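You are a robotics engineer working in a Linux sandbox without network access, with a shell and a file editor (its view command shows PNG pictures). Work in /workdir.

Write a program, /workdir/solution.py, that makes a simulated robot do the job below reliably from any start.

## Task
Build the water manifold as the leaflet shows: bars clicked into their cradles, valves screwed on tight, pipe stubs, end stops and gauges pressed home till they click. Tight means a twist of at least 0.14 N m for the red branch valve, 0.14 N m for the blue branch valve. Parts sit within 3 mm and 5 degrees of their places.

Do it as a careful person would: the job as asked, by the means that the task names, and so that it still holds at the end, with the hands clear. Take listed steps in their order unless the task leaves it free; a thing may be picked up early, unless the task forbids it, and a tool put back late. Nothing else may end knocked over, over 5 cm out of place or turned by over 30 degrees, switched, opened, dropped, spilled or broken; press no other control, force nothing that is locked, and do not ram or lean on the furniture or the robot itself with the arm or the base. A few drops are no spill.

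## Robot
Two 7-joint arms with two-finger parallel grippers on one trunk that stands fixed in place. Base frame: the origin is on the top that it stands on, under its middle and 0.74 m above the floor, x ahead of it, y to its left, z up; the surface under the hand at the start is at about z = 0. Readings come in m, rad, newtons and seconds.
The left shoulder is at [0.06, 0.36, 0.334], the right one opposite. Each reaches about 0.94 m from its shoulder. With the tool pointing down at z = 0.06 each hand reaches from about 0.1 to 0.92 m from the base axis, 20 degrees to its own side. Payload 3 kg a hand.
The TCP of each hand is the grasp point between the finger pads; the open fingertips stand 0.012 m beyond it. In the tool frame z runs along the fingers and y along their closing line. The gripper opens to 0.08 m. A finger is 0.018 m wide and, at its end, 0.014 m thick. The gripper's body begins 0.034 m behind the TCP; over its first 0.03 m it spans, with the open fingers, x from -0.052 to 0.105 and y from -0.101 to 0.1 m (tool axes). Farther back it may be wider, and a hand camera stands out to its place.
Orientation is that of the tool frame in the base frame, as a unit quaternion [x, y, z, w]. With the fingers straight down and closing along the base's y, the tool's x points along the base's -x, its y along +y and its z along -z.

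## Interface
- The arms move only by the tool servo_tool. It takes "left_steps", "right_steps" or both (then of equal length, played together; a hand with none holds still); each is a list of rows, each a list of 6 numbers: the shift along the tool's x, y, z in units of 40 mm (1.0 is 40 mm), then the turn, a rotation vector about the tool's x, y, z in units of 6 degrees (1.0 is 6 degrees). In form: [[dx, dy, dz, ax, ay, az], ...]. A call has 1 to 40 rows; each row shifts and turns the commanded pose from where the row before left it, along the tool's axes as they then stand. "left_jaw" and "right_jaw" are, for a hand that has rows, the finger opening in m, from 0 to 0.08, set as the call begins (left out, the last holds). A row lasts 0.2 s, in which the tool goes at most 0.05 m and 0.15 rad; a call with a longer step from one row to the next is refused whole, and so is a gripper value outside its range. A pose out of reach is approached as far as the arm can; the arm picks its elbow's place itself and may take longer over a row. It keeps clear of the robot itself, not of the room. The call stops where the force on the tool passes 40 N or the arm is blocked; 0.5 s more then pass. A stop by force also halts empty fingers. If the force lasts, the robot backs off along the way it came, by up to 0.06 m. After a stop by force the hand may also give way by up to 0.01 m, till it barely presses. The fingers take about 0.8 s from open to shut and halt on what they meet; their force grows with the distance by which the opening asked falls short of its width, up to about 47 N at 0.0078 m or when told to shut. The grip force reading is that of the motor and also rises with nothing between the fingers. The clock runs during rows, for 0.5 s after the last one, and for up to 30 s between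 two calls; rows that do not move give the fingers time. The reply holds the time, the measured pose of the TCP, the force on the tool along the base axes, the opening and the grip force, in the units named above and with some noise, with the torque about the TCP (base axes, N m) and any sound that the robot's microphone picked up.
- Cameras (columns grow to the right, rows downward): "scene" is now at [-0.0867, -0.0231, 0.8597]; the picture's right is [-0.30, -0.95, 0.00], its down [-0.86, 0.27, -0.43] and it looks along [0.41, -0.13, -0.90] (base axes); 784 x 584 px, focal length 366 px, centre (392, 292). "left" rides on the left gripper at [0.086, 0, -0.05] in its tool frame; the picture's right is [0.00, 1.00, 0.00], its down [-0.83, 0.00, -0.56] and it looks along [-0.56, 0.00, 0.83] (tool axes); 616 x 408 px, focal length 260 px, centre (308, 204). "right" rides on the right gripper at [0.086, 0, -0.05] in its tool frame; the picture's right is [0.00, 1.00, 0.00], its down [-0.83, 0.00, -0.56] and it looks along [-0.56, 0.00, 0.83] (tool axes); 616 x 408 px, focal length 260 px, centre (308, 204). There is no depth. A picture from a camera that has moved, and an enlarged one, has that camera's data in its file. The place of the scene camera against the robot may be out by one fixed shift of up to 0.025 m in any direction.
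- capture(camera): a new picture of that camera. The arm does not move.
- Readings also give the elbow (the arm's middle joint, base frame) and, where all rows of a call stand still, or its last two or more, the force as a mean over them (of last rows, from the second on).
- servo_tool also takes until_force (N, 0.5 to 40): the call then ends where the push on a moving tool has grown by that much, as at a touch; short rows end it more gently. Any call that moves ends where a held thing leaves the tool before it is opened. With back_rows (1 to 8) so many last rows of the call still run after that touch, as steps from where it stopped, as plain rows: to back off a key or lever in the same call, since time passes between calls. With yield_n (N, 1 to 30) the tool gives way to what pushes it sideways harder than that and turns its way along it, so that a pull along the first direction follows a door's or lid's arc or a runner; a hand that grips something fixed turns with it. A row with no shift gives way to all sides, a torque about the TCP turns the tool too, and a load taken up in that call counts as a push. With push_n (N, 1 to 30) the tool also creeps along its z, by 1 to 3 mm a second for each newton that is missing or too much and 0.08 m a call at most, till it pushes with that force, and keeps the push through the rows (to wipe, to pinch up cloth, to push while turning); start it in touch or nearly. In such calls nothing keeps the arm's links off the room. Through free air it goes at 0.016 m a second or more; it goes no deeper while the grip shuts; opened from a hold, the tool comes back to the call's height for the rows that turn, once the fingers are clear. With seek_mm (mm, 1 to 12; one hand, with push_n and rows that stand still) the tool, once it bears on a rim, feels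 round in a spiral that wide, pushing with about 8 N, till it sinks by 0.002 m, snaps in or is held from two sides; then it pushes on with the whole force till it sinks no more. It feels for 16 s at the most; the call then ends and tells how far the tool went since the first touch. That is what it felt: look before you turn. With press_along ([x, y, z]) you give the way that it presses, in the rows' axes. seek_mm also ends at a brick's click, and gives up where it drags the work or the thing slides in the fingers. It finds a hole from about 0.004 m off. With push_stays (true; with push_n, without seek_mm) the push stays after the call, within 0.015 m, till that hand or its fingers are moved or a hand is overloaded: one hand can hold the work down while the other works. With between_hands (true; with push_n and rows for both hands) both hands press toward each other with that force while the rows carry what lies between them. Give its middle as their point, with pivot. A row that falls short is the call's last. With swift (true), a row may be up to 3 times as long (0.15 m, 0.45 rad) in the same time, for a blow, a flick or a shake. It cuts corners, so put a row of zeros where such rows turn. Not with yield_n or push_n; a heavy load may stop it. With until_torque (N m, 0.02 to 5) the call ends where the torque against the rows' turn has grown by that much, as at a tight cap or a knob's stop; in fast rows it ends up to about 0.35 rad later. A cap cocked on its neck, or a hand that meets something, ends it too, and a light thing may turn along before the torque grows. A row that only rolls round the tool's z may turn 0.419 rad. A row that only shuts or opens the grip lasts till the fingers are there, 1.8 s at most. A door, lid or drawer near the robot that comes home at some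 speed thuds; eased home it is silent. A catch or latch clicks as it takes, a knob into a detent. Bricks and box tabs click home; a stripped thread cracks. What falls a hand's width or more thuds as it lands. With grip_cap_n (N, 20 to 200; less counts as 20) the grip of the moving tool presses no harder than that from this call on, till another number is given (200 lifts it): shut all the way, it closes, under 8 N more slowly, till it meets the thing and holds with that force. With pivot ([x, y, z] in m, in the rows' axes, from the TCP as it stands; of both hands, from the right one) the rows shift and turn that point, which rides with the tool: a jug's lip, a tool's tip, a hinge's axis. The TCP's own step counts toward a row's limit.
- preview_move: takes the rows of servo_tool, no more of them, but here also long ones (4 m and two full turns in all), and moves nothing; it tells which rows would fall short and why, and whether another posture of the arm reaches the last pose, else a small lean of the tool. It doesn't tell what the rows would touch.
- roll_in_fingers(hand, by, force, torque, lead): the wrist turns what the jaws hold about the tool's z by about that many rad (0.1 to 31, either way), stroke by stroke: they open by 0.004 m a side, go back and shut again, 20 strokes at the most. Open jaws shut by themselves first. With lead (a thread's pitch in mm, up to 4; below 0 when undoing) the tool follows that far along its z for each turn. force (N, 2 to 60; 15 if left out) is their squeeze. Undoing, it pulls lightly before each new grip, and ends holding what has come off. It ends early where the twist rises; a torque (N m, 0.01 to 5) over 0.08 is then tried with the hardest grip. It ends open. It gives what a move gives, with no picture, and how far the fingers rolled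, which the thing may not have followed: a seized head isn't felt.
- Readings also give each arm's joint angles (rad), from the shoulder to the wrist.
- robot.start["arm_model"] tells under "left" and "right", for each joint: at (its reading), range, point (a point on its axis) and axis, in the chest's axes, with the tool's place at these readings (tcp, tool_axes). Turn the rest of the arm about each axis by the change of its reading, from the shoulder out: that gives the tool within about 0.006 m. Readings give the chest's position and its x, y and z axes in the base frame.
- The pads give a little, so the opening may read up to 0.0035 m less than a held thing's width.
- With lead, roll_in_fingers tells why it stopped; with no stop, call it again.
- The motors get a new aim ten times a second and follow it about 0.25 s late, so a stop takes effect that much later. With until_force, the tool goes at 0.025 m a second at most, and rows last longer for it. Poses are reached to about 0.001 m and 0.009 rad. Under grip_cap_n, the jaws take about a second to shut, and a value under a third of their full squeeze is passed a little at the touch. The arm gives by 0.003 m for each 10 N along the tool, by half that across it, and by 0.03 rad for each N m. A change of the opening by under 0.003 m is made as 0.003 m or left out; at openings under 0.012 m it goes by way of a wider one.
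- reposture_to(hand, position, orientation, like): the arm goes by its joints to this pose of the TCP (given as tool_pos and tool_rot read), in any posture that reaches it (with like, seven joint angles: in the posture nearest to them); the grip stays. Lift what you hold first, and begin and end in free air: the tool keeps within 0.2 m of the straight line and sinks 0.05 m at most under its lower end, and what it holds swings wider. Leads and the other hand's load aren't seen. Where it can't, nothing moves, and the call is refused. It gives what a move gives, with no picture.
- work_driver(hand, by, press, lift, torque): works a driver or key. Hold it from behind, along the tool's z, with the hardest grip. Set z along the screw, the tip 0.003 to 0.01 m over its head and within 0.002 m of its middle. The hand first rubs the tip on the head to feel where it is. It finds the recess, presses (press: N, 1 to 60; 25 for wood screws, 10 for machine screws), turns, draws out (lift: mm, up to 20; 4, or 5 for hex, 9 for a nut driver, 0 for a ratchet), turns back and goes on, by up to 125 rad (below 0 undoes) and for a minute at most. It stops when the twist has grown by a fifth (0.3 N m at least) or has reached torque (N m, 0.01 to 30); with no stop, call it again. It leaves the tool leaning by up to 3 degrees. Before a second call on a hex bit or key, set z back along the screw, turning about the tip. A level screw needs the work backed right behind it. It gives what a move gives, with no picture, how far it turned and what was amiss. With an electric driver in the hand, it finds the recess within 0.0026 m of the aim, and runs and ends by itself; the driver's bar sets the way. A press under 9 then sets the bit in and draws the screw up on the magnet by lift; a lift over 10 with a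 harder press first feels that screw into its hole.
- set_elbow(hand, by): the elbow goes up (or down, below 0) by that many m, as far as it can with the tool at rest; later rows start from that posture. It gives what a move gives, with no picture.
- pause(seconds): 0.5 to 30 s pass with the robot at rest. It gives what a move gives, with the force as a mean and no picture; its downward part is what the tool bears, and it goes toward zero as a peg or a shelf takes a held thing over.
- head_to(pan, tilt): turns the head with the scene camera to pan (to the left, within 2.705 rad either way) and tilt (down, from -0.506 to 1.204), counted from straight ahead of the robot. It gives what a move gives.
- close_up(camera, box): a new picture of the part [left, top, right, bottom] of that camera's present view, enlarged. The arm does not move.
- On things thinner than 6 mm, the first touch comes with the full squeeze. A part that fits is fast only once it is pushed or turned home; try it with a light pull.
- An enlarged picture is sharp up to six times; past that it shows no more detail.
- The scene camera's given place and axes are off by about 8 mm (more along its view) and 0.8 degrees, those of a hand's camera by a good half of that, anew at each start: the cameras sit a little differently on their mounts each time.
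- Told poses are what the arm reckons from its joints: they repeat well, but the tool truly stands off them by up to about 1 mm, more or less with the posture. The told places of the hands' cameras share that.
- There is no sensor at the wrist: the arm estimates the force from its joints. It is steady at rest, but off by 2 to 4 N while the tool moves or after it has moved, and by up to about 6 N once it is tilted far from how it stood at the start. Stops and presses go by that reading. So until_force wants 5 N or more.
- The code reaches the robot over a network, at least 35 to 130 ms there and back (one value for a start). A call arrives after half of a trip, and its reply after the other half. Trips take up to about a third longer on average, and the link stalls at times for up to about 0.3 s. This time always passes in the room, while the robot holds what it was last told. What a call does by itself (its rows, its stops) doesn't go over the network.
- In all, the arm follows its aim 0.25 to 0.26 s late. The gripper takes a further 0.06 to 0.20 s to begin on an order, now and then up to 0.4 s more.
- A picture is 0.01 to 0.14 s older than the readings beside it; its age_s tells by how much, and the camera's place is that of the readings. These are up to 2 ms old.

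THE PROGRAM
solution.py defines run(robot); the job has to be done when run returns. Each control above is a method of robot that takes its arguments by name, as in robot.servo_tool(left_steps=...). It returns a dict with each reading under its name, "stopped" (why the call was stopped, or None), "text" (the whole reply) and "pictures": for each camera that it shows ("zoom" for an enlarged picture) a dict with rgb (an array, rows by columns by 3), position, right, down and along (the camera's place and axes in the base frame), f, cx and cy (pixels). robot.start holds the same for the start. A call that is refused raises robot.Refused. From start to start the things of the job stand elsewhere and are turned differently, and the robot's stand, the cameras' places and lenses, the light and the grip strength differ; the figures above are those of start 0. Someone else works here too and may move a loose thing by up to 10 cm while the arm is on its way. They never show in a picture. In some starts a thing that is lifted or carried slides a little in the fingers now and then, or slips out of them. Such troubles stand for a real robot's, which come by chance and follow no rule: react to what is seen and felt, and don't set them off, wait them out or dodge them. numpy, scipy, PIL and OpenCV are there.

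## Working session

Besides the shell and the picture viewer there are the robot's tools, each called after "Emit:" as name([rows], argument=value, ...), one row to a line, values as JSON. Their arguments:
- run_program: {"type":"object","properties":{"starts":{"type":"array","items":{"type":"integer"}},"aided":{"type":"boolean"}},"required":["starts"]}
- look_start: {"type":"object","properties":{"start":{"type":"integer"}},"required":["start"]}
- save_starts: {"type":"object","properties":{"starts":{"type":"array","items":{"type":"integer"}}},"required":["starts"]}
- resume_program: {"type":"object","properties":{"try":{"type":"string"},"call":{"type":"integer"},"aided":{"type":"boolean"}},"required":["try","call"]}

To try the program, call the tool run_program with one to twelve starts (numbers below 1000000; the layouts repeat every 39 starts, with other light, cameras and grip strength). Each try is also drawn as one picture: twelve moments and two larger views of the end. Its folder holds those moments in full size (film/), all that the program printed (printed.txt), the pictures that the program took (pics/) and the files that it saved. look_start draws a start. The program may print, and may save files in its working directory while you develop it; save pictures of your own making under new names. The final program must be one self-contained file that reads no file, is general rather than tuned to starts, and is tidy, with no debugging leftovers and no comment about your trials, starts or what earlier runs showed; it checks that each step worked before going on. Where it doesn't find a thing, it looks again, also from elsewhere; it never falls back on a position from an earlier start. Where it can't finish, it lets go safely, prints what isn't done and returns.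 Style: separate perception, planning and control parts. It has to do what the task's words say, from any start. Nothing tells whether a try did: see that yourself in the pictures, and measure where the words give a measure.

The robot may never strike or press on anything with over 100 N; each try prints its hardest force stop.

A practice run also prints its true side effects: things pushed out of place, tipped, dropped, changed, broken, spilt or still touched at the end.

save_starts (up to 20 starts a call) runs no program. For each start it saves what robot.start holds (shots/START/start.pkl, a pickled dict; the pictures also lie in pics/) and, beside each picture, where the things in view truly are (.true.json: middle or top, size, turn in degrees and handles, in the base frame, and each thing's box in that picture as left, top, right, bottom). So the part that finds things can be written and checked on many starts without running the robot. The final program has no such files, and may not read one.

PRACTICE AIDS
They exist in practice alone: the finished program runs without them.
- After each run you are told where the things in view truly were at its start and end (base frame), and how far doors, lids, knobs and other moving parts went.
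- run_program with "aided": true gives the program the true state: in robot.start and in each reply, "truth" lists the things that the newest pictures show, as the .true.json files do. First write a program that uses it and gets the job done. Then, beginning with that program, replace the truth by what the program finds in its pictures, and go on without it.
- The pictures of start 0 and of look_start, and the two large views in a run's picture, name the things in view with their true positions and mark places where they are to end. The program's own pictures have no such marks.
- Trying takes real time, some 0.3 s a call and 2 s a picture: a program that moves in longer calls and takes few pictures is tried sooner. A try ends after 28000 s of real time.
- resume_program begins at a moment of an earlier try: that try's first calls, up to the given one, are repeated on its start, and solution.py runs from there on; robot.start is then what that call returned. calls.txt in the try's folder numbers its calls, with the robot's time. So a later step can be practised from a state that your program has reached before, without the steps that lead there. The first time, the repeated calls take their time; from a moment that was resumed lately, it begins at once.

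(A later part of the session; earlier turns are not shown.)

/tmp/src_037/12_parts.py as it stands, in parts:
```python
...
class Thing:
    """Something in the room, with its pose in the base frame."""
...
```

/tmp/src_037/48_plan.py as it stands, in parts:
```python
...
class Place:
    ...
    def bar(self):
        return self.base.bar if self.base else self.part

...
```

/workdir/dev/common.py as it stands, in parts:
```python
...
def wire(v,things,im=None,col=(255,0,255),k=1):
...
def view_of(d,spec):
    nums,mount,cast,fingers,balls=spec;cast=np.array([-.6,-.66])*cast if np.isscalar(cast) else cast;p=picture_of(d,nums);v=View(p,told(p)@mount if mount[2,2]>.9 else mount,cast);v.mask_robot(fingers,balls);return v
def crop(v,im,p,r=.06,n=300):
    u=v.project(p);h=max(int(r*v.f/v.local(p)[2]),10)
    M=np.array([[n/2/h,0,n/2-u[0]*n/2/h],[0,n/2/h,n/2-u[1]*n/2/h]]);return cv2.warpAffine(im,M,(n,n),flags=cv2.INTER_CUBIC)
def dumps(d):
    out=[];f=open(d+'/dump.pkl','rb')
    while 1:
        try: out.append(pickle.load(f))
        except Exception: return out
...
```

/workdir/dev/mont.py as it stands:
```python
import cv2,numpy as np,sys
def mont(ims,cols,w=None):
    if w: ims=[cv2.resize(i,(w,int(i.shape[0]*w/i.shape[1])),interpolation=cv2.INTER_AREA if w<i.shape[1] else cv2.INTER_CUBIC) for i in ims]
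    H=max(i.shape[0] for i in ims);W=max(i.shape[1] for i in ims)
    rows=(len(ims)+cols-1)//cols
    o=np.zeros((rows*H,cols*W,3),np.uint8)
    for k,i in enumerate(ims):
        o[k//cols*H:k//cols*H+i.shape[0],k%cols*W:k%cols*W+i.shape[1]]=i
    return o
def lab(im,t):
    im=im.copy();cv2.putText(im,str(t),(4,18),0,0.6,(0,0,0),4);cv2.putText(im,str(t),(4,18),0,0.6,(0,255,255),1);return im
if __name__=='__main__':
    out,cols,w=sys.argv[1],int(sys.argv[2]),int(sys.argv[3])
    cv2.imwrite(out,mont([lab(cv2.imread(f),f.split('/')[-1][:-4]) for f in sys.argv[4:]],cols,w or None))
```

```bash
cd /workdir && cat src/12_parts.py src/46_grasp.py dev/trace.py
```

```text
# ======================================================================================
# The things of the job
# ======================================================================================

ROWS = {RED: -47.3 * MM, BLUE: 47.3 * MM}  # the bars' places across the board
BOARD_TOP, CRADLE_FLOOR = 12 * MM, 20 * MM
STUD_PITCH = 80 * MM
BAR_TOP, STUD_TOP, VALVE_TOP = 28 * MM, 40 * MM, 58 * MM
RACK_HOLES, RACK_FLOOR, RACK_TOP = (-60 * MM, 0.0, 60 * MM), 5 * MM, 25 * MM
LENGTHS = {"short stub": 70 * MM, "long stub": 100 * MM}
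PARTS = Counter({("end stop", BRASS): 4, ("gauge", WHITE): 2, **{
    (kind, colour): count for colour in ROWS for kind, count in
    (("bar", 1), ("valve", 3), ("short stub", 2), ("long stub", 1))}})
ROUND = ("short stub", "long stub", "end stop", "gauge")
ON_SIDE = spin(EY, np.pi / 2)  # lays a thing's z along x


def board_shape():
    solids = [box(WOOD, (-88.3, 88.3), (-150, 150), (0, 12))]
    for (colour, x), end in itertools.product(ROWS.items(), (1, -1)):
        at = shift(x / MM)
        solids += [box(colour, (-19, 19), (end * 90.8, end * 120.4), (12, 19.5), at),
                   box(colour, (-19, 19), (end * 116, end * 120.4), (19.5, 30.3), at)]
        solids += [box(colour, (side * 14.8, side * 19), (end * 90.8, end * 116), (19.5, 35), at) for side in (1, -1)]
    return Shape(solids, 5 * MM)


def bar_shape(colour):
    ends = (-114, -50, -30, 30, 50, 114)
    section = [(side * y, 14 + up * z) for y, z in ((14, 11.5), (13.3, 13.3), (11.5, 14)) for side in (1, -1) for up in (1, -1)]
    solids = [Solid(colour if k % 2 else BRASS, [(x, y, z) for x in ends[k:k + 2] for y, z in section]) for k in range(5)]
    return Shape(solids + [rod(BRASS, 10.25, 28, 40, 16, shift(x)) for x in (-80, 0, 80)])


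def valve_shape(colour):
    """The lever stands out along x."""
    return Shape([rod(BRASS, 16.17, 0, 14, 6), rod(BRASS, 12.9, 14, 39), rod(BRASS, 12, 39, 53.3),
                  rod(colour, 12.6, 53.3, 58), rod(BRASS, 9.6, 57, 58.1),
                  rod(ANY, 8, 57.5, 58.2, 12), rod(ANY, 10.5, -0.05, 1, 12),
                  rod(BRASS, 4.2, 12, 18, 8, shift(z=28) @ ON_SIDE),
                  Solid(colour, [(x, y * (5 - cut), 28 + z * (15.3 - cut)) for x, cut in
                                 ((18, 1.2), (19.3, 0), (22.9, 0), (24.2, 1.2)) for y in (1, -1) for z in (1, -1)])])


@functools.cache
def end_stop_shading():
    """An end stop's lip, ring, bore and body, and how bright these and the bench round them look."""
    solids = [rod(BRASS, 12.3, 0, 1.4), rod(BRASS, 12.4, 1.4, 4.4), rod(BRASS, 8.2, -0.1, 1),
              lathe(BRASS, [(12.3, 4.4), (12.4, 22.5), (10.2, 25)])]
    return Shape(solids), np.array([1, 0.1, 0.65, 0.9, 0], np.float32)


def leaflet_shape():
    """The card, which faces -x, and the room that its easel takes."""
    card = box(WHITE, (0, 1), (-214, 214), (0, 306), shift(z=2) @ spin(EY, 30 * DEG))
    easel = Solid(ANY, [(x, y, z) for x, z in ((2, 0), (155, 265), (170, 0)) for y in (-212, 212)])
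    return Shape([card, easel], 8 * MM)


def arm_foot_shape():
    """The fixed foot of an arm with the column above it, a little larger than it is."""
    plate = [(x, side * y, z) for x, y in ((78, 20), (60, 55), (10, 83), (-60, 100), (-160, 66))
             for side in (1, -1) for z in (0, 25)]
    hood = lathe(ANY, [(74, 0), (74, 60), (64, 145)], 16).corners / MM
    return Shape([Solid(ANY, np.r_[plate, hood, [(-130, 55, 115), (-130, -55, 115)]]), rod(ANY, 63, 145, 250, 16)], 7 * MM)


def mast_shape():
    """The post of the scene camera, with room for its head."""
    neck = Solid(ANY, [(x, y, z) for front, z in ((42, 70), (16, 220)) for x in (-170, front) for y in (-40, 40)])
    return Shape([rod(ANY, 54, 0, 70, 12), neck, box(ANY, (-170, 20), (-40, 40), (220, 700)),
                  box(ANY, (-200, 40), (-130, 130), (700, 960))], 12 * MM)


@functools.cache
def shape_of(kind, colour):
    if kind in LENGTHS:
        length = LENGTHS[kind] / MM
        return Shape([rod(colour, 8, 0, length), rod(ANY, 6, -0.02, 1, 12), rod(ANY, 6, length - 1, length + 0.02, 12)], 3 * MM)
    return {"board": board_shape,
            "leaflet": leaflet_shape,
            "arm foot": arm_foot_shape,
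            "mast": mast_shape,
            "clutter": lambda: Shape([box(ANY, (-60, 840), (-950, 950), (105, 110))], 25 * MM),
            "back of the bench": lambda: Shape([Solid(ANY, [(x, y, z) for y in (-620, 620) for x, z in
                                                            ((500, 110), (590, 275), (840, 275))])], 25 * MM),
            "bar": lambda: bar_shape(colour),
            "valve": lambda: valve_shape(colour),
            "rack": lambda: Shape([box(WOOD, (-85.3, 85.3), (-22.8, 22.8), (0, 24.5))]),
            "end stop": lambda: Shape([rod(ANY, 12.4, 0, 3.5), lathe(BRASS, [(12.3, 3.5), (12.4, 22.5), (10.2, 25)])]),
            "gauge": lambda: Shape([rod(ANY, 12.4, 0, 3.5), rod(BRASS, 12.2, 3.5, 25), rod(ANY, 20.9, 25, 39),
                                    rod(WHITE, 20.5, 39, 40)])}[kind]()


@dataclass
class Rest:
    """A way to rest on the bench, with the turns in which it is worth trying."""
    pose: np.ndarray
    yaws: np.ndarray


@functools.cache
def rest_poses(kind):
    def resting(turn, turns=2 * np.pi, step=15 * DEG):
        shape = shape_of(kind, RED)
        x, y, _ = carry(turn, shape.middle)
        return Rest(shift(-x, -y, -carry(turn, shape.corners)[:, 2].min()) @ turn, np.arange(0, turns - 1e-6, step))
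    upright, over = np.eye(4), spin(EX, np.pi)
    if kind == "bar":
        return [resting(upright, np.pi, 4 * DEG), resting(spin(EX, np.pi / 2), step=4 * DEG)]
    if kind == "valve":
        return [resting(upright, step=30 * DEG), resting(over, step=30 * DEG)] + [
            resting(ON_SIDE @ spin(EZ, roll * DEG)) for roll in (90, -90, 150, -150, 60, -60)]
    if kind in LENGTHS:
        return [resting(ON_SIDE, np.pi, 8 * DEG), resting(upright, DEG)]
    if kind in ("end stop", "gauge"):
        tilt = spin(EY, -19 * DEG if kind == "gauge" else 0)
        return [resting(upright, DEG), resting(over, DEG), resting(tilt @ ON_SIDE, step=20 * DEG)]
    return [resting(upright, np.pi, 5 * DEG) if kind == "rack" else resting(upright, step=6 * DEG)]


@dataclass(eq=False)
class Thing:
    """Something in the room, with its pose in the base frame."""
    kind: str
    colour: int
    pose: np.ndarray
    shape: Shape = None

    def __post_init__(self):
        self.shape = self.shape or shape_of(self.kind, self.colour)

    def __str__(self):
        return {RED: "red ", BLUE: "blue "}.get(self.colour, "") + self.kind

    @property
    def middle(self):
        return carry(self.pose, self.shape.middle)

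    @property
    def axis(self):
        return self.pose[:3, 2]

    @property
    def points(self):
        return carry(self.pose, self.shape.points)

    @property
    def racked(self):
        return self.kind in LENGTHS and self.axis[2] > 0.9 and self.pose[2, 3] > RACK_FLOOR / 2


@functools.cache
def hand_shape(opening_mm):
    """The gripper in the tool's frame: two fingers, body, box and camera."""
    solids = []
    for side in (1, -1):
        def finger(outline):
            return Solid(ANY, [(x * half, side * (opening_mm / 2 + y), z) for half, y, z in outline for x in (1, -1)])
        solids += [finger([(9, y, z) for y in (0, 14.3) for z in (-6, 12)]),
                   finger([(9.5, 4, -6), (9.5, 15.5, -2), (10.5, 26.5, -20), (10.5, 26.5, -34), (10.5, 9, -34)])]
    return Shape(solids + [box(ANY, (-21, 21), (-104, 104), (-112, -34)), box(ANY, (-53, -21), (-17, 17), (-82, -44)),
                           box(ANY, (21, 80), (-6, 6), (-100, -68)),
                           box(ANY, (-13, 13), (-15, 15), (-13, 13), shift(93, 0, -66) @ spin(EY, -34 * DEG))])


# ======================================================================================
# Planning: ways to take hold
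# ======================================================================================

# How high on a part's axis the TCP lies when it takes the part from above, and the width there.
TOP_GRIPS = {"bar": (41.5 * MM, 20 * MM), "valve": (57 * MM, 24.5 * MM), "short stub": (60 * MM, 16 * MM),
             "long stub": (90 * MM, 16 * MM), "end stop": (18 * MM, 24.8 * MM), "gauge": (33 * MM, 42 * MM)}
LEANS = np.array([0, 15, -15, 30, -30, 45]) * DEG
RIGHTING_LEANS = np.array([44, 39, 48, -28, -23, -31]) * DEG
TIP_GAP = 2.2 * MM  # the fingertips keep this far above what a thing rests on
WIDE_OPEN = 80 * MM


@dataclass
class Grasp:
    """A tool pose in which a hand takes a thing as it rests."""
    tool: np.ndarray
    width: float
    cost: float
    lifts: bool = True  # if not, it is only good for sliding the thing
    slack: float = 13 * MM  # how much wider than the thing the fingers open
    hold: np.ndarray = None  # the thing's pose in the tool's frame, once the pads have squared it

    @property
    def opening(self):
        return min(self.width + self.slack, WIDE_OPEN)


def standing(thing):
    return bool(thing.axis[2] > 0.9)


def lean_of(tools):
    return np.arccos(np.clip(-tools[..., 2, 2], -1, 1))


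def finger_reach(lean):
    """How far the fingertips of a leaning hand stand below its TCP, and beside it."""
    c, s = np.cos(lean), abs(np.sin(lean))
    return 12 * MM * c + 9 * MM * s, 12 * MM * s + 9 * MM * c


def grasp_at(place, floor, yaw, lean, width, cost):
    """A grasp with the hand leant toward the yaw (which lifts its camera) and its fingertips above a floor."""
    height = max(place[2], floor + finger_reach(lean)[0] + TIP_GAP)
    return Grasp(frame(pointing_down(yaw) @ rot(EY, lean), (*place[:2], height)), width, cost)


def grasps_from_above(thing, floor):
    """Grasps of the upper end of a thing that stands on either end."""
    height, width = TOP_GRIPS[thing.kind]
    leans, cost = LEANS, 0.0
    if thing.kind == "bar":
        floor, cost = floor + BAR_TOP - 0.5 * MM, 3.0
    elif not standing(thing):
        height, width = 5 * MM, 30 * MM if thing.kind == "valve" else 24.8 * MM
        leans = np.r_[LEANS, 50 * DEG, 58 * DEG]
    place, front = carry(thing.pose, height * EZ), heading(thing.pose[:3, 0]) * (thing.kind == "valve")
    askew = 4 * (thing.kind == "valve") * (np.cos(6 * ALL_ROUND) < 0.5)  # a valve only sits true if held by its flats
    return [grasp_at(place, floor, front + yaw, lean, width, cost + extra + 5 * abs(lean))
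            for lean in leans for yaw, extra in zip(ALL_ROUND, askew)]


def grasps_across(thing, floor, place, width, direction, cost):
    """Grasps whose fingers close square to a direction."""
    return [grasp_at(carry(thing.pose, place), floor, heading(direction) + turn, lean, width, cost + 5 * abs(lean))
            for turn in (0, np.pi) for lean in LEANS]


def righting_grasps(thing, floor):
    """Grasps of a lying thing's top end, leant so that a quarter turn of the hand stands it up."""
    height, width = TOP_GRIPS[thing.kind]
    found = []
    for lean in RIGHTING_LEANS:
        beside = finger_reach(lean)[1]
        along = {"bar": BAR_TOP + 2 * MM + beside, "valve": 45.8 * MM + beside, "end stop": 22 * MM}.get(thing.kind, height)
        found.append(grasp_at(carry(thing.pose, along * EZ), floor, heading(thing.axis) + np.pi * (lean < 0), lean,
                              width, 4 * abs(lean - (44 if lean > 0 else -28) * DEG) + (lean < 0)))
    return found


def bar_grasps(bar, floor):
    found = grasps_from_above(bar, floor) if standing(bar) else righting_grasps(bar, floor)
    for x in np.array([0, 20, -20, 40, -40, 55, -55, 80, -80, 103, -103]) * MM:
        from_stud = abs((x + STUD_PITCH / 2) % STUD_PITCH - STUD_PITCH / 2)
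        width = STUD_TOP if from_stud < 12 * MM and not standing(bar) else BAR_TOP
        place = (x, 0, 18 * MM if standing(bar) else width / 2)
        if standing(bar) or not 5 * MM < from_stud < 22 * MM:
            for grasp in grasps_across(bar, floor, place, width, bar.pose[:3, 0], min(abs(x) / 0.028, 2.5) ** 2):
                grasp.lifts = abs(x) < 0.06
                found.append(grasp)
    return found


def lying_grasps(thing, floor):
    height, width = TOP_GRIPS[thing.kind]
    length = thing.shape.corners[:, 2].max()
    found = righting_grasps(thing, floor)
    place = (0, 0, height if thing.kind in ("valve", "gauge") else length / 2)
    found += grasps_across(thing, floor, place, width, thing.axis, 1)
    if thing.kind == "valve":
        found += grasps_across(thing, floor, (0, 0, 1.5 * MM), 31 * MM, thing.axis, 2)
        if abs(thing.pose[2, 0]) < 0.3:
            found += grasps_across(thing, floor, (5.6 * MM, 0, 28 * MM), 37 * MM, thing.axis, 1)
    sideways = np.cross(thing.axis, EZ)
    for aside in (0, 4 * MM, -4 * MM) if length < 72 * MM else ():
        place = length / 2 * EZ + aside * sideways @ thing.pose[:3, :3]
        found += grasps_across(thing, floor, place, length, sideways, 1.5 + 200 * abs(aside))
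    return found


def cramped_grasps(grasp, floor):
    """A grasp leant and turned a little, with the fingers less wide open, for where there's hardly any room."""
    for lean, turn in itertools.product(np.array([0, 7, -7]) * DEG, np.array([0, 10, -10]) * DEG):
        tool = spin(EZ, turn, grasp.tool[:3, 3]) @ grasp.tool @ spin(EY, lean)
        rise = floor + TIP_GAP + finger_reach(lean_of(tool))[0] - tool[2, 3]
        yield replace(grasp, tool=raised(tool, max(rise, 0)), slack=9 * MM, cost=grasp.cost + 1 + 4 * abs(turn))


def grasps(thing, cramped=False):
    """All the ways to take a thing, whatever stands round it."""
    ways = bar_grasps if thing.kind == "bar" else grasps_from_above if abs(thing.axis[2]) > 0.8 else lying_grasps
    floor = thing.points[:, 2].min()
    found = ways(thing, floor)
    if cramped:
        found = [variant for grasp in found for variant in cramped_grasps(grasp, floor)]
    for grasp in found:
        hold = inverse(grasp.tool) @ thing.pose
        axis = hold[:3, 2]
        grasp.hold = turn_onto(axis, axis * (EY if abs(axis[1]) > 0.7 else 1 - EY)) @ hold
    return found


# ---------------- development tracing ----------------
import time,pickle,traceback,os
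_L=open('log.txt','w');_J={}
def _log(*a):
    t=_J['job'].body.reading['t'] if _J else 0
    print('%6.1f #%d'%(t,_J.get('n',0)),*a,file=_L,flush=True)
def _mm(v): return np.round(np.asarray(v)*1000,1).tolist()
def _dg(v): return np.round(np.asarray(v)/DEG,1).tolist()
def _d(A,B):
    D=inverse(A)@B;return _mm(D[:3,3]),_dg(rotvec(D[:3,:3]))
def _wrap(cls,name,before=None,after=None):
    old=getattr(cls,name)
    def new(self,*a,**k):
        c=before(self,*a,**k) if before else None
        r=old(self,*a,**k)
        if after: after(self,c,r,*a,**k)
        return r
    setattr(cls,name,new)
def _wire(v,things,name):
    im=np.ascontiguousarray(v.rgb[...,::-1])
    for t in things:
        P,n,i=outline(v,t,things,count=500)
        for u in v.project(P).round().astype(int): im[u[1],u[0]]=(0,255,0)
    cv2.imwrite('o%04d_%s.jpg'%(_J['n'],name),im)
class _R:
    def __init__(s,r): s.r=r;s.start=r.start;s.Refused=r.Refused
    def __getattr__(s,n):
        f=getattr(s.r,n)
        def g(**k):
            _J['n']=_J.get('n',0)+1
            try: r=f(**k)
            except s.r.Refused as e: _J['n']-=1;_log('REFUSED',n,str(e)[:40]);raise
            for p in (r.get('pictures') or {}).values(): p['nums']=[_J.get('p',0)];_J['p']=_J.get('p',0)+1
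            if n=='roll_in_fingers' or r.get('heard') or r.get('stopped'):
                h=k.get('hand') or ('left' if 'left_steps' in k else 'right')
                st=str(r.get('stopped'));st=st.replace('the force on the tool changed by as much as was asked','touch').split(';')[0][-70:]
                _log('   ',n[:5],st,'heard',r.get('heard'),'pos',_mm(r.get(h+'_tool_pos',0)),'F',r.get(h+'_force'),'w',r.get(h+'_gripper_width'),*(('rolled',r.get('fingers rolled'),r.get('strokes'),'M',r.get(h+'_moment')) if n[0:2]=='ro' else ()))
            return r
        return g
def _scene(j): return [(t.kind,t.colour,t.pose) for t in j.scene.things]
_wrap(Pilot,'survey',None,lambda s,c,r:(_log('survey',len(s.scene.loose),'missing',dict(s.scene.missing()),'board',_mm(s.scene.board.pose[:3,3]),[_mm(c.on_tool[:3,3]) for c in s.cameras.values()]),pickle.dump(_scene(s),open('scene.pkl','wb'))))
_wrap(Pilot,'look_over',lambda s,p:_log('LOOK_OVER',_mm(p)))
_wrap(Pilot,'look_everywhere',lambda s,p:_log('LOOK_EVERYWHERE',dict(s.scene.missing())))
_wrap(Planner,'next_move',lambda s,p:time.process_time(),lambda s,c,m,p:(_log('PLAN',p.part,'%.0fs'%(time.process_time()-c),*((m.hand,m.way,m.thing,_mm(m.thing.middle),'w',_mm(m.grasp.width),'lean',_dg([lean_of(m.pick.tool),lean_of(m.drop.tool)]),'to',_mm(m.drop.tool[:3,3]),'cost %.1f'%m.cost) if m else ('NONE',))),pickle.dump(_scene(s),open('scene_last.pkl','wb'))))
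_fp=Body.fine_picture
def _fine(s,h): p=_fp(s,h);p['nums']=list(range(p['nums'][0],p['nums'][0]+4));return p
Body.fine_picture=_fine
def _cv(s,c,v,shot): v.spec=(shot.picture.get('nums'),None,s.cast,[carry(shot.tool,f.corners) for f in hand_shape(round(shot.opening/MM)).solids[:4]],shot.balls);v.cam=s
_wrap(Camera,'view',None,_cv)
_D=open('dump.pkl','wb')
def _dump(tag,views,things,extra): pickle.dump((tag,_J['n'],[(v.spec[0],v.pose)+v.spec[2:] for v in views],[(t.kind,t.colour,t.pose) for t in things],extra),_D);_D.flush()
def _str(s,c,r,views,*a):
    new=[t for t in s.loose if t not in c[0]];_log('  STRAYS %.0fs'%(time.process_time()-c[1]),[(str(t),_mm(t.middle),t.pose[2,:3].round(2).tolist()) for t in new],'missing',dict(s.missing()))
    if views: _wire(views[0],s.things,'stray')
_wrap(Scene,'add_strays',lambda s,v,*a:(_dump('stray',v,s.things,a),(list(s.loose),time.process_time()))[1],_str)
_wrap(Scene,'confirm',None,lambda s,c,r,t,v:r or (_log('  UNCONFIRMED',t,_mm(t.middle)),_wire(v[0],s.things,'unconf')))
def _upd(s,c,r,views,*a):
    new=[t for t in s.loose if t not in c];gone=[t for t in c if t not in s.loose]
    if a and views and (new or gone):
        _log('  update new',[(str(t),_mm(t.middle),round(t.axis[2],1)) for t in new],'gone',[(str(t),_mm(t.middle)) for t in gone]);_wire(views[0],s.things,'upd')
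_wrap(Scene,'update',lambda s,v,*a:(_dump('update',v,s.things,a[:2]),list(s.loose))[1],_upd)
_wrap(Fitter,'approach',None,lambda s,c,r,m:_log('  approach',None if r is None else _d(m.grasp.tool,r)))
_wrap(Fitter,'take',None,lambda s,c,r,m,t:_log('  took w',s.body.width(m.hand),s.body.reading[m.hand+'_gripper_force']))
_fih=fit_in_hand
def fit_in_hand(thing,tool,w,views,others):
    p=thing.pose;_dump('hold',views,others,(thing.kind,thing.colour,p,tool,w));r=_fih(thing,tool,w,views,others);D=inverse(tool)@thing.pose@inverse(p)@tool
    _log('  hold %.2f'%r,_mm(D[:3,3]),_dg(rotvec(D[:3,:3])));_J['views']=views;_wire(views[-1],[thing]+others,'hold');return r
def _aim(s,c,r,p):
    _J['home']=r;part=r@s.hold;_log('  aim part-nominal',_mm(part[:3,3]-p.part.pose[:3,3]),'tool',_mm(r[:3,3]))
_wrap(Fitter,'aim',None,_aim)
_wrap(Fitter,"seek",None,lambda s,c,r,h,home:_log('  SEEK left',_mm(r),_mm(s.body.tool(h)[:3,3]-home[:3,3])))
_wrap(Fitter,'press',None,lambda s,c,r,h,z,*m:_log('  press',r,'F',(s.body.force(h)-z).round(0).tolist(),'zero',z.round(0).tolist()))
def _rel(s,lift):
    if s.move.way=='mount' and 'home' in _J: _log('  release at home+',_mm(s.body.tool(s.move.hand)[:3,3]-_J['home'][:3,3]),_d(_J['home'],s.body.tool(s.move.hand))[1])
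_wrap(Fitter,'release',_rel)
_wrap(Fitter,'press_home',lambda s,p,c:_log('PRESS_HOME',p,s.body.clicks,c))
_wrap(Job,'undo',lambda s,p:_log('UNDO',p.part,_mm(p.part.middle)))
_wrap(Screwer,'study',None,lambda s,c,r:_log('  valve %.2f'%r[1],*_d(s.valve.pose,r[0].pose)))
_wrap(Screwer,'screw',lambda s:_log('SCREW',s.valve,_mm(s.valve.pose[:3,3])),lambda s,c,r:_log('  screwed',s.place.tight,round(s.place.turns,2),'FINAL YAW',_d(s.valve.pose,s.study()[0].pose)[1][2]))
_wrap(Planner,'pressing_station',None,lambda s,c,r,p:_log('  pressing',r and (r.hand,_mm(carry(inverse(p.pose),r.tool[:3,3])),_dg(lean_of(r.tool)),round(r.cost,1))))
def _guard(s,p):
    if time.process_time()-_J['c0']>1200 or time.time()-_J['t0']>8000: raise RuntimeError('dev guard')
_wrap(Job,'fetch',_guard)
_wrap(Planner,'next_move',_guard)
_wrap(Planner,'turning_station',None,lambda s,c,r,*a:_log('  turning',r and (r[0].hand,_dg(r[1:]),round(r[0].cost,1))))
_wrap(Fitter,'ease_in',lambda s,h,z,f,d:(s.body.tool(h)[2,3]-f,s.body.tool(h)[:3,3]),lambda s,c,r,h,z,f,d:c[0]>SUNK['bar'] and _log('  EASED from',_mm(c[0]),'way',d.round(1).tolist(),'moved',_mm(s.body.tool(h)[:3,3]-c[1])))
_wrap(Fitter,'put_on',None,lambda s,c,r,p:_log('  on:' if s.body.tool(s.move.hand)[2,3]-r[1]<SUNK[p.part.kind] else '  NOT SEATED','above',_mm(s.body.tool(s.move.hand)[2,3]-r[1]),'F',(s.body.force(s.move.hand)-r[0]).round(1).tolist()))
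_wrap(Body,'reaches',None,lambda s,c,r,h,g:r or _log('  NO REACH',h,_mm(g[:3,3]),s.posture(h).tolist()))
def _sw(s,c,r,h,q,*a):
    if np.abs(s.posture(h)-q).max()>.3: _log('  POSTURE OFF',h,q.round(2).tolist(),s.posture(h).round(2).tolist())
_wrap(Body,'swing',None,_sw)
_C=open('calls.pkl','wb')
def _call(s,c,r,name,**k):
    pickle.dump((_J['n'],name,k,{a:b for a,b in r.items() if a not in('pictures','text')}),_C);_C.flush()
_wrap(Body,'call',None,_call)
_wrap(Job,'recover',lambda s,h,e:_log('SETBACK',h,e,'w',s.body.width(h)))
def run(robot):
    t0=_J['t0']=time.time();_J['c0']=time.process_time();job=_J['job']=Job(_R(robot))
    try: job.work()
    except Exception as e: _log('CRASH',traceback.format_exc());print('CRASH',repr(e))
    job.finish();_log('END',[str(p.part) for p in job.places if not p.done],'real',round(time.time()-t0),'cpu',round(time.process_time()))
```

```bash
cd /workdir && cat dev/common.py dev/lg.py dev/cl.py dev/sumry.py dev/mkt.sh; python3 dev/sumry.py 037
```

```text
import sys,glob,json,pickle,time,os
sys.path.insert(0,'/workdir/dev')
from mont import mont,lab
for _f in sorted(glob.glob('/workdir/src/*.py')): exec(compile(open(_f).read(),_f,'exec'))
def loadpic(f):
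    f=f.rsplit('.',1)[0] if f.endswith(('.png','.json')) else f
    d=json.load(open(f+'.json'))
    d={k:(np.array(v) if isinstance(v,list) else v) for k,v in d.items()}
    d['rgb']=np.ascontiguousarray(cv2.imread(f+'.png')[...,::-1]);return d
PAL=np.array([[60,90,60],[110,150,190],[0,220,255],[0,0,255],[255,60,0],[255,255,255],[110,110,110],[255,0,255]],float)
def showclass(v): return (np.moveaxis(v.share,0,-1)/255@PAL[:7]).clip(0,255).astype('u1')
def overlay(v,things,im=None,others=None,col=(0,255,0),k=1):
    im=np.ascontiguousarray(v.rgb[...,::-1]) if im is None else im
    if k!=1 and im.shape[1]==v.size[0]: im=cv2.resize(im,None,fx=k,fy=k,interpolation=cv2.INTER_CUBIC)
    for t in things:
        P,n,i=outline(v,t,others or things,count=900)
        for u in (v.project(P)+.5)*k-.5: im[int(round(u[1])),int(round(u[0]))]=col
    return im
def wire(v,things,im=None,col=(255,0,255),k=1):
    im=np.ascontiguousarray(v.rgb[...,::-1]) if im is None else im
    if k!=1 and im.shape[1]==v.size[0]: im=cv2.resize(im,None,fx=k,fy=k,interpolation=cv2.INTER_CUBIC)
    for t in things:
        for s in t.shape.solids:
            c=carry(t.pose,s.corners)
            if v.local(c)[:,2].min()<0.005: continue
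            u=cv2.convexHull(((v.project(c)+.5)*k-.5).astype('f4'))
            cv2.polylines(im,[(u*16).astype('i4')],True,col,1,cv2.LINE_AA,4)
    return im
def load_survey(d):
    D=pickle.load(open(d+'/survey.pkl','rb'))
    shots={h:[[Shot(dict(p,rgb=cv2.imdecode(p['rgb'],1)),o,b) for p,o,b in l] for l in D['shots'][h]] for h in HANDS}
    cams={}
    for h in HANDS:
        c=Camera.__new__(Camera);c.on_tool=D['on_tool'][h];c.mount=np.eye(4);c.cast=0.;cams[h]=c
    return D,shots,cams
def truth_of(s):
    out=[]
    for f in glob.glob('/workdir/shots/%d/pics/*.true.json'%(s%39)):
        for t in json.load(open(f))['things']:
            if not any(u['name']==t['name'] and np.linalg.norm(np.subtract(u['centre'],t['centre']))<0.005 for u in out): out.append(t)
    return out
def kind_of(name):
    w=name.split();return {'bar':'bar','valve':'valve','stub':w[0]+' stub','stop':'end stop','gauge':'gauge','holder':'rack'}.get(w[-1])
def draw(things,k=500):
    im=np.zeros((int(.95*k),int(1.9*k),3),'u1');f=lambda p:np.c_[(0.95-p[:,1])*k,(0.82-p[:,0])*k]
    for t in things:
        for s in t.shape.solids:
            cv2.polylines(im,[(cv2.convexHull(f(carry(t.pose,s.corners)).astype('f4'))*16).astype('i4')],True,PAL[s.colour].tolist(),1,cv2.LINE_AA,4)
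    return im
def load_scene(f,s):
    start=pickle.load(open('/workdir/shots/%d/start.pkl'%(s%39),'rb'));arms={h:Arm(start,h) for h in HANDS}
    sc=Scene([a.foot for a in arms.values()]);sc.unseen=[]
    for t in [Thing(*t) for t in pickle.load(open(f,'rb'))]:
        if t.kind=='board': sc.set_board(t)
        elif t.kind=='leaflet': sc.fixed.append(t)
        elif t.kind not in('mast','arm foot'): sc.loose.append(t)
    return arms,sc
np.set_printoptions(precision=3,suppress=True,linewidth=200)
def picture_of(d,nums):
    fs=sorted(glob.glob(d+'/pics/*.png'),key=lambda f:int(f.split('/')[-1].split('_')[0]))[3:];ps=[loadpic(fs[n]) for n in nums]
    if len(ps)==4: return {**ps[0],'rgb':np.vstack([np.hstack([ps[0]['rgb'],ps[1]['rgb']]),np.hstack([ps[2]['rgb'],ps[3]['rgb']])])}
    return ps[0]
def told(p): return frame(Rotation.from_matrix(np.transpose([p['right'],p['down'],p['along']])).as_matrix(),p['position'])
def calls(d):
    out=[];f=open(d+'/calls.pkl','rb')
    while 1:
        try: out.append(pickle.load(f))
        except Exception: return out
def view_of(d,spec):
    nums,mount,cast,fingers,balls=spec;cast=np.array([-.6,-.66])*cast if np.isscalar(cast) else cast;p=picture_of(d,nums);v=View(p,told(p)@mount if mount[2,2]>.9 else mount,cast);v.mask_robot(fingers,balls);return v
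def crop(v,im,p,r=.06,n=300):
    u=v.project(p);h=max(int(r*v.f/v.local(p)[2]),10)
    M=np.array([[n/2/h,0,n/2-u[0]*n/2/h],[0,n/2/h,n/2-u[1]*n/2/h]]);return cv2.warpAffine(im,M,(n,n),flags=cv2.INTER_CUBIC)
def dumps(d):
    out=[];f=open(d+'/dump.pkl','rb')
    while 1:
        try: out.append(pickle.load(f))
        except Exception: return out
PARKED=PARKS[0]
import sys,re
# python3 dev/lg.py RUN START from to [width]: compact log by call numbers
a,b=int(sys.argv[3]),int(sys.argv[4]);w=int(sys.argv[5]) if len(sys.argv)>5 else 170
for l in open('/workdir/runs/%s_start%s/log.txt'%(sys.argv[1],sys.argv[2])):
    m=re.match(r'\s*[\d.]+ #(\d+) (.*)',l)
    if m and a<=int(m[1])<=b:
        s=re.sub(r'np.float64\(([^)]*)\)',r'\1',m[2]);s=re.sub(r'(\d\d)\.\d\b',r'\1',s).replace(', ',' ').replace(' heard None','').replace('(right hand)','R').replace('(left hand)','L').replace('(the readings are from after the stop)','')
        print(m[1],re.sub(r' +',' ',s)[:w])
import sys,pickle,numpy as np
from scipy.spatial.transform import Rotation as R
f=open('/workdir/runs/%s_start%s/calls.pkl'%(sys.argv[1],sys.argv[2]),'rb');a,b=map(int,sys.argv[3:5])
while 1:
    try: n,name,k,r=pickle.load(f)
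    except Exception: break
    if a<=n<=b:
        h=k.get('hand') or ('left' if 'left_steps' in k else 'right' if 'right_steps' in k else None)
        if h is None: continue
        Rm=R.from_quat(r[h+'_tool_rot']).as_matrix();rows=np.array(k.get(h+'_steps',[[0]*6]));mv=Rm@rows[:,:3].sum(0)*40
        o={x.split('_')[-1] if 'jaw' in x else x:round(y,3) for x,y in k.items() if isinstance(y,(int,float))}
        print(n,'%.1f'%r['t'],name[:3],'mv',mv.round(1),'rz %.0f'%(rows[:,5].sum()*6),o or '','->',(np.array(r[h+'_tool_pos'])*1e3).round(1),'F',np.round(r.get(h+'_mean force',r[h+'_force']),0),'M',np.round(r[h+'_moment'],2),'w%.1f'%(r[h+'_gripper_width']*1e3),r.get('heard') or '','STOP' if r['stopped'] else '')
import sys,glob,re
for d in sorted(glob.glob('/workdir/runs/%s_start*'%sys.argv[1]),key=lambda d:int(d.split('start')[1])):
    L=open(d+'/log.txt').read();c=lambda p:len(re.findall(p,L));end=L.strip().split('\n')[-1]
    print(d.split('start')[1].rjust(3),end.split()[0],*['%s %d'%(k,c(p)) for k,p in dict(moves='PLAN ',seek='SEEK',unseated='NOT SEATED',pop='heard.*pop',press='PRESS_HOME',setb='SETBACK',undo='UNDO',look='LOOK_OVER',every='LOOK_EVERY',refused='REFUSED|NO REACH',stop40='limit at 40',crash='CRASH').items() if c(p)],'|',len(re.findall("'",end))//2,'undone',end.split(']')[-1])
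#!/bin/bash
# traced build; optional extra file
cd /workdir; cat src/*.py dev/trace.py $1 > solution.py; python3 -m pyflakes solution.py 2>/dev/null | head; python3 -c "import ast;ast.parse(open('solution.py').read())"
 39 2769.2 moves 40 seek 4 pop 1 press 2 setb 2 look 6 every 1 refused 3 | 0 undone  real 3307 cpu 302
 40 2849.2 moves 33 seek 4 press 1 look 1 refused 4 | 0 undone  real 3325 cpu 342
 41 2764.7 moves 31 seek 6 press 1 refused 2 | 0 undone  real 3277 cpu 255
 42 3037.2 moves 36 seek 5 pop 1 press 1 setb 5 look 5 refused 5 stop40 2 | 0 undone  real 3457 cpu 307
 43 3688.1 moves 58 seek 5 setb 7 look 18 every 3 refused 6 crash 1 | 3 undone  real 5358 cpu 1580
 44 2869.7 moves 31 seek 1 pop 1 press 2 setb 2 look 3 every 1 refused 1 | 0 undone  real 3311 cpu 266
 46 2822.1 moves 31 seek 2 refused 3 | 0 undone  real 3311 cpu 265
 47 29.2 crash 1 | 0 undone  real 43 cpu 4
 49 3847.2 moves 55 pop 1 press 5 setb 7 look 6 every 12 refused 3 | 1 undone  real 4447 cpu 614
 50 2680.7 moves 31 seek 3 press 1 setb 2 look 2 refused 2 stop40 1 | 0 undone  real 3202 cpu 262
 51 2568.3 moves 27 seek 3 press 1 look 1 refused 1 | 0 undone  real 3015 cpu 204
 52 2021.9 moves 22 press 5 setb 6 undo 4 look 7 refused 3 stop40 2 | 10 undone  real 2445 cpu 253
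```

```bash
cd /workdir && python3 dev/lg.py 037 52 0 330 200 | head -80
```

```text
121 survey 22 missing {} board [315 -249 0.0] [[85 0.9 -48] [86 -2.1 -57]]
127  approach ([-0.2 0.1 0.0] [0.0 -0.0 -0.0])
132  took w 0.0316 36
140  hold 0.77 [0.5 0.4 -0.1] [-2.8 -0.1 0.0]
146 PLAN blue bar 20s right carry blue bar [180 -509 14] w 28 lean [0.0 0.0] to [475 -828 14] cost 8.3
155  update new [('blue bar' [179 -515 20] 1.0)] gone [('blue bar' [179 -510 14])]
155  approach None
155 PLAN blue bar 4s right mount blue bar [179 -515 20] w 28 lean [0.0 0.0] to [362 -229 38] cost 7.0
159  approach ([0.2 0.0 0.0] [0.0 0.0 -0.2])
167  hold 0.74 [-0.3 0.4 0.3] [-0.0 -0.1 -0.3]
167  took w 0.0281 37
168 REFUSED reposture_to it found no way there; nothing moved
171  POSTURE OFF right [-0.3 0.0 0.7 2.94 -0.01 0.2 -1.16] [0.15 0.0 0.25 2.94 0.0 0.2 -1.17]
175  hold 0.73 [-0.1 0.0 0.2] [-0.0 -0.0 -0.1]
175  aim part-nominal [-0.1 0.2 0.0] tool [363 -230 39]
179  hold 0.76 [-0.1 -0.0 0.2] [-0.0 0.0 0.0]
179  aim part-nominal [-0.1 0.4 0.0] tool [363 -230 39]
193  on: above -0.5 F [-0.8 -1.2 8.1]
193  release at home+ [-0.7 -0.2 -0.5] [-0.0 -0.1 -0.3]
195 PRESS_HOME blue bar 0 1
195  pressing ('left' [0.0 0.0 52] 0.0 0.5)
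215 SETBACK left the blue bar is not where it was put w 0.0
216 UNDO blue bar [362 -249 40]
216 LOOK_OVER [362 -249 40]
228 PLAN blue bar 4s left mount blue bar [362 -250 40] w 28 lean [0.0 0.0] to [362 -249 38] cost 2.9
238  approach ([0.8 0.5 0.0] [0.0 0.0 0.1])
240  servo stopped in row 4 L: touch pos [363 -249 56] F [-0.9 0.8 0.2] w 0.0408
242  servo stopped in row 1 L: touch pos [363 -249 56] F [-0.6 1.1 0.1] w 0.0405
242 SETBACK left something is in the way to the blue bar w 0.0405
243 LOOK_OVER [363 -249 56]
254 PLAN blue bar 5s left mount blue bar [362 -249 40] w 28 lean [0.0 0.0] to [362 -249 38] cost 3.8
264  approach ([0.3 -0.5 0.0] [0.0 0.0 -0.0])
266  servo stopped in row 4 L: touch pos [363 -250 56] F [-0.1 -0.1 -0.5] w 0.0408
268  servo stopped in row 1 L: touch pos [363 -250 56] F [0.0 0.1 -0.6] w 0.0408
268 SETBACK left something is in the way to the blue bar w 0.0408
269 LOOK_OVER [363 -250 56]
281 PLAN blue bar 5s right mount blue bar [362 -250 40] w 28 lean [0.0 0.0] to [362 -229 38] cost 4.7
286  approach ([-0.2 0.4 0.0] [0.0 0.0 -0.0])
294  hold 0.77 [-0.6 0.1 0.3] [-0.0 0.0 -0.2]
294  took w 0.0281 37
299  hold 0.77 [-0.0 0.1 0.2] [-0.0 0.0 -0.1]
299  aim part-nominal [-0.1 -0.2 -0.0] tool [362 -230 38]
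303  hold 0.78 [-0.1 -0.0 0.3] [-0.0 0.0 0.0]
303  aim part-nominal [-0.2 1.0 -0.0] tool [362 -229 39]
316  on: above -0.8 F [-0.8 0.4 6.1]
317  release at home+ [-0.9 -0.5 -0.8] [0.1 0.3 0.0]
319 PRESS_HOME blue bar 0 1
319  pressing ('left' [0.0 0.0 52] 0.0 0.5)
```

```bash
cd /workdir && cat > dev/t_bar.py <<'E'
from common import *
import sys
d='/workdir/runs/%s_start%s'%(sys.argv[1],sys.argv[2]);ims=[]
for tag,n,specs,things,extra in dumps(d):
    if n in map(int,sys.argv[3:]):
        views=[view_of(d,s) for s in specs];T=[Thing(*t) for t in things]
        if tag=='hold': bar=Thing(*extra[:3])
        else: bar=min([t for t in T if t.kind=='bar'],key=lambda t:np.linalg.norm(t.middle-extra[0]))
        v=views[-1]
        ims+=[crop(v,np.ascontiguousarray(v.rgb[...,::-1]),bar.middle,.14,450),crop(v,wire(v,[bar]),bar.middle,.14,450)]
cv2.imwrite('/workdir/v/a.png',np.vstack([np.hstack(ims[k:k+4]+[ims[0]*0]*(4-len(ims[k:k+4]))) for k in range(0,len(ims),4)]))
E
python3 dev/t_bar.py 037 52 155 159 167 175
```

```text
(no output)
```

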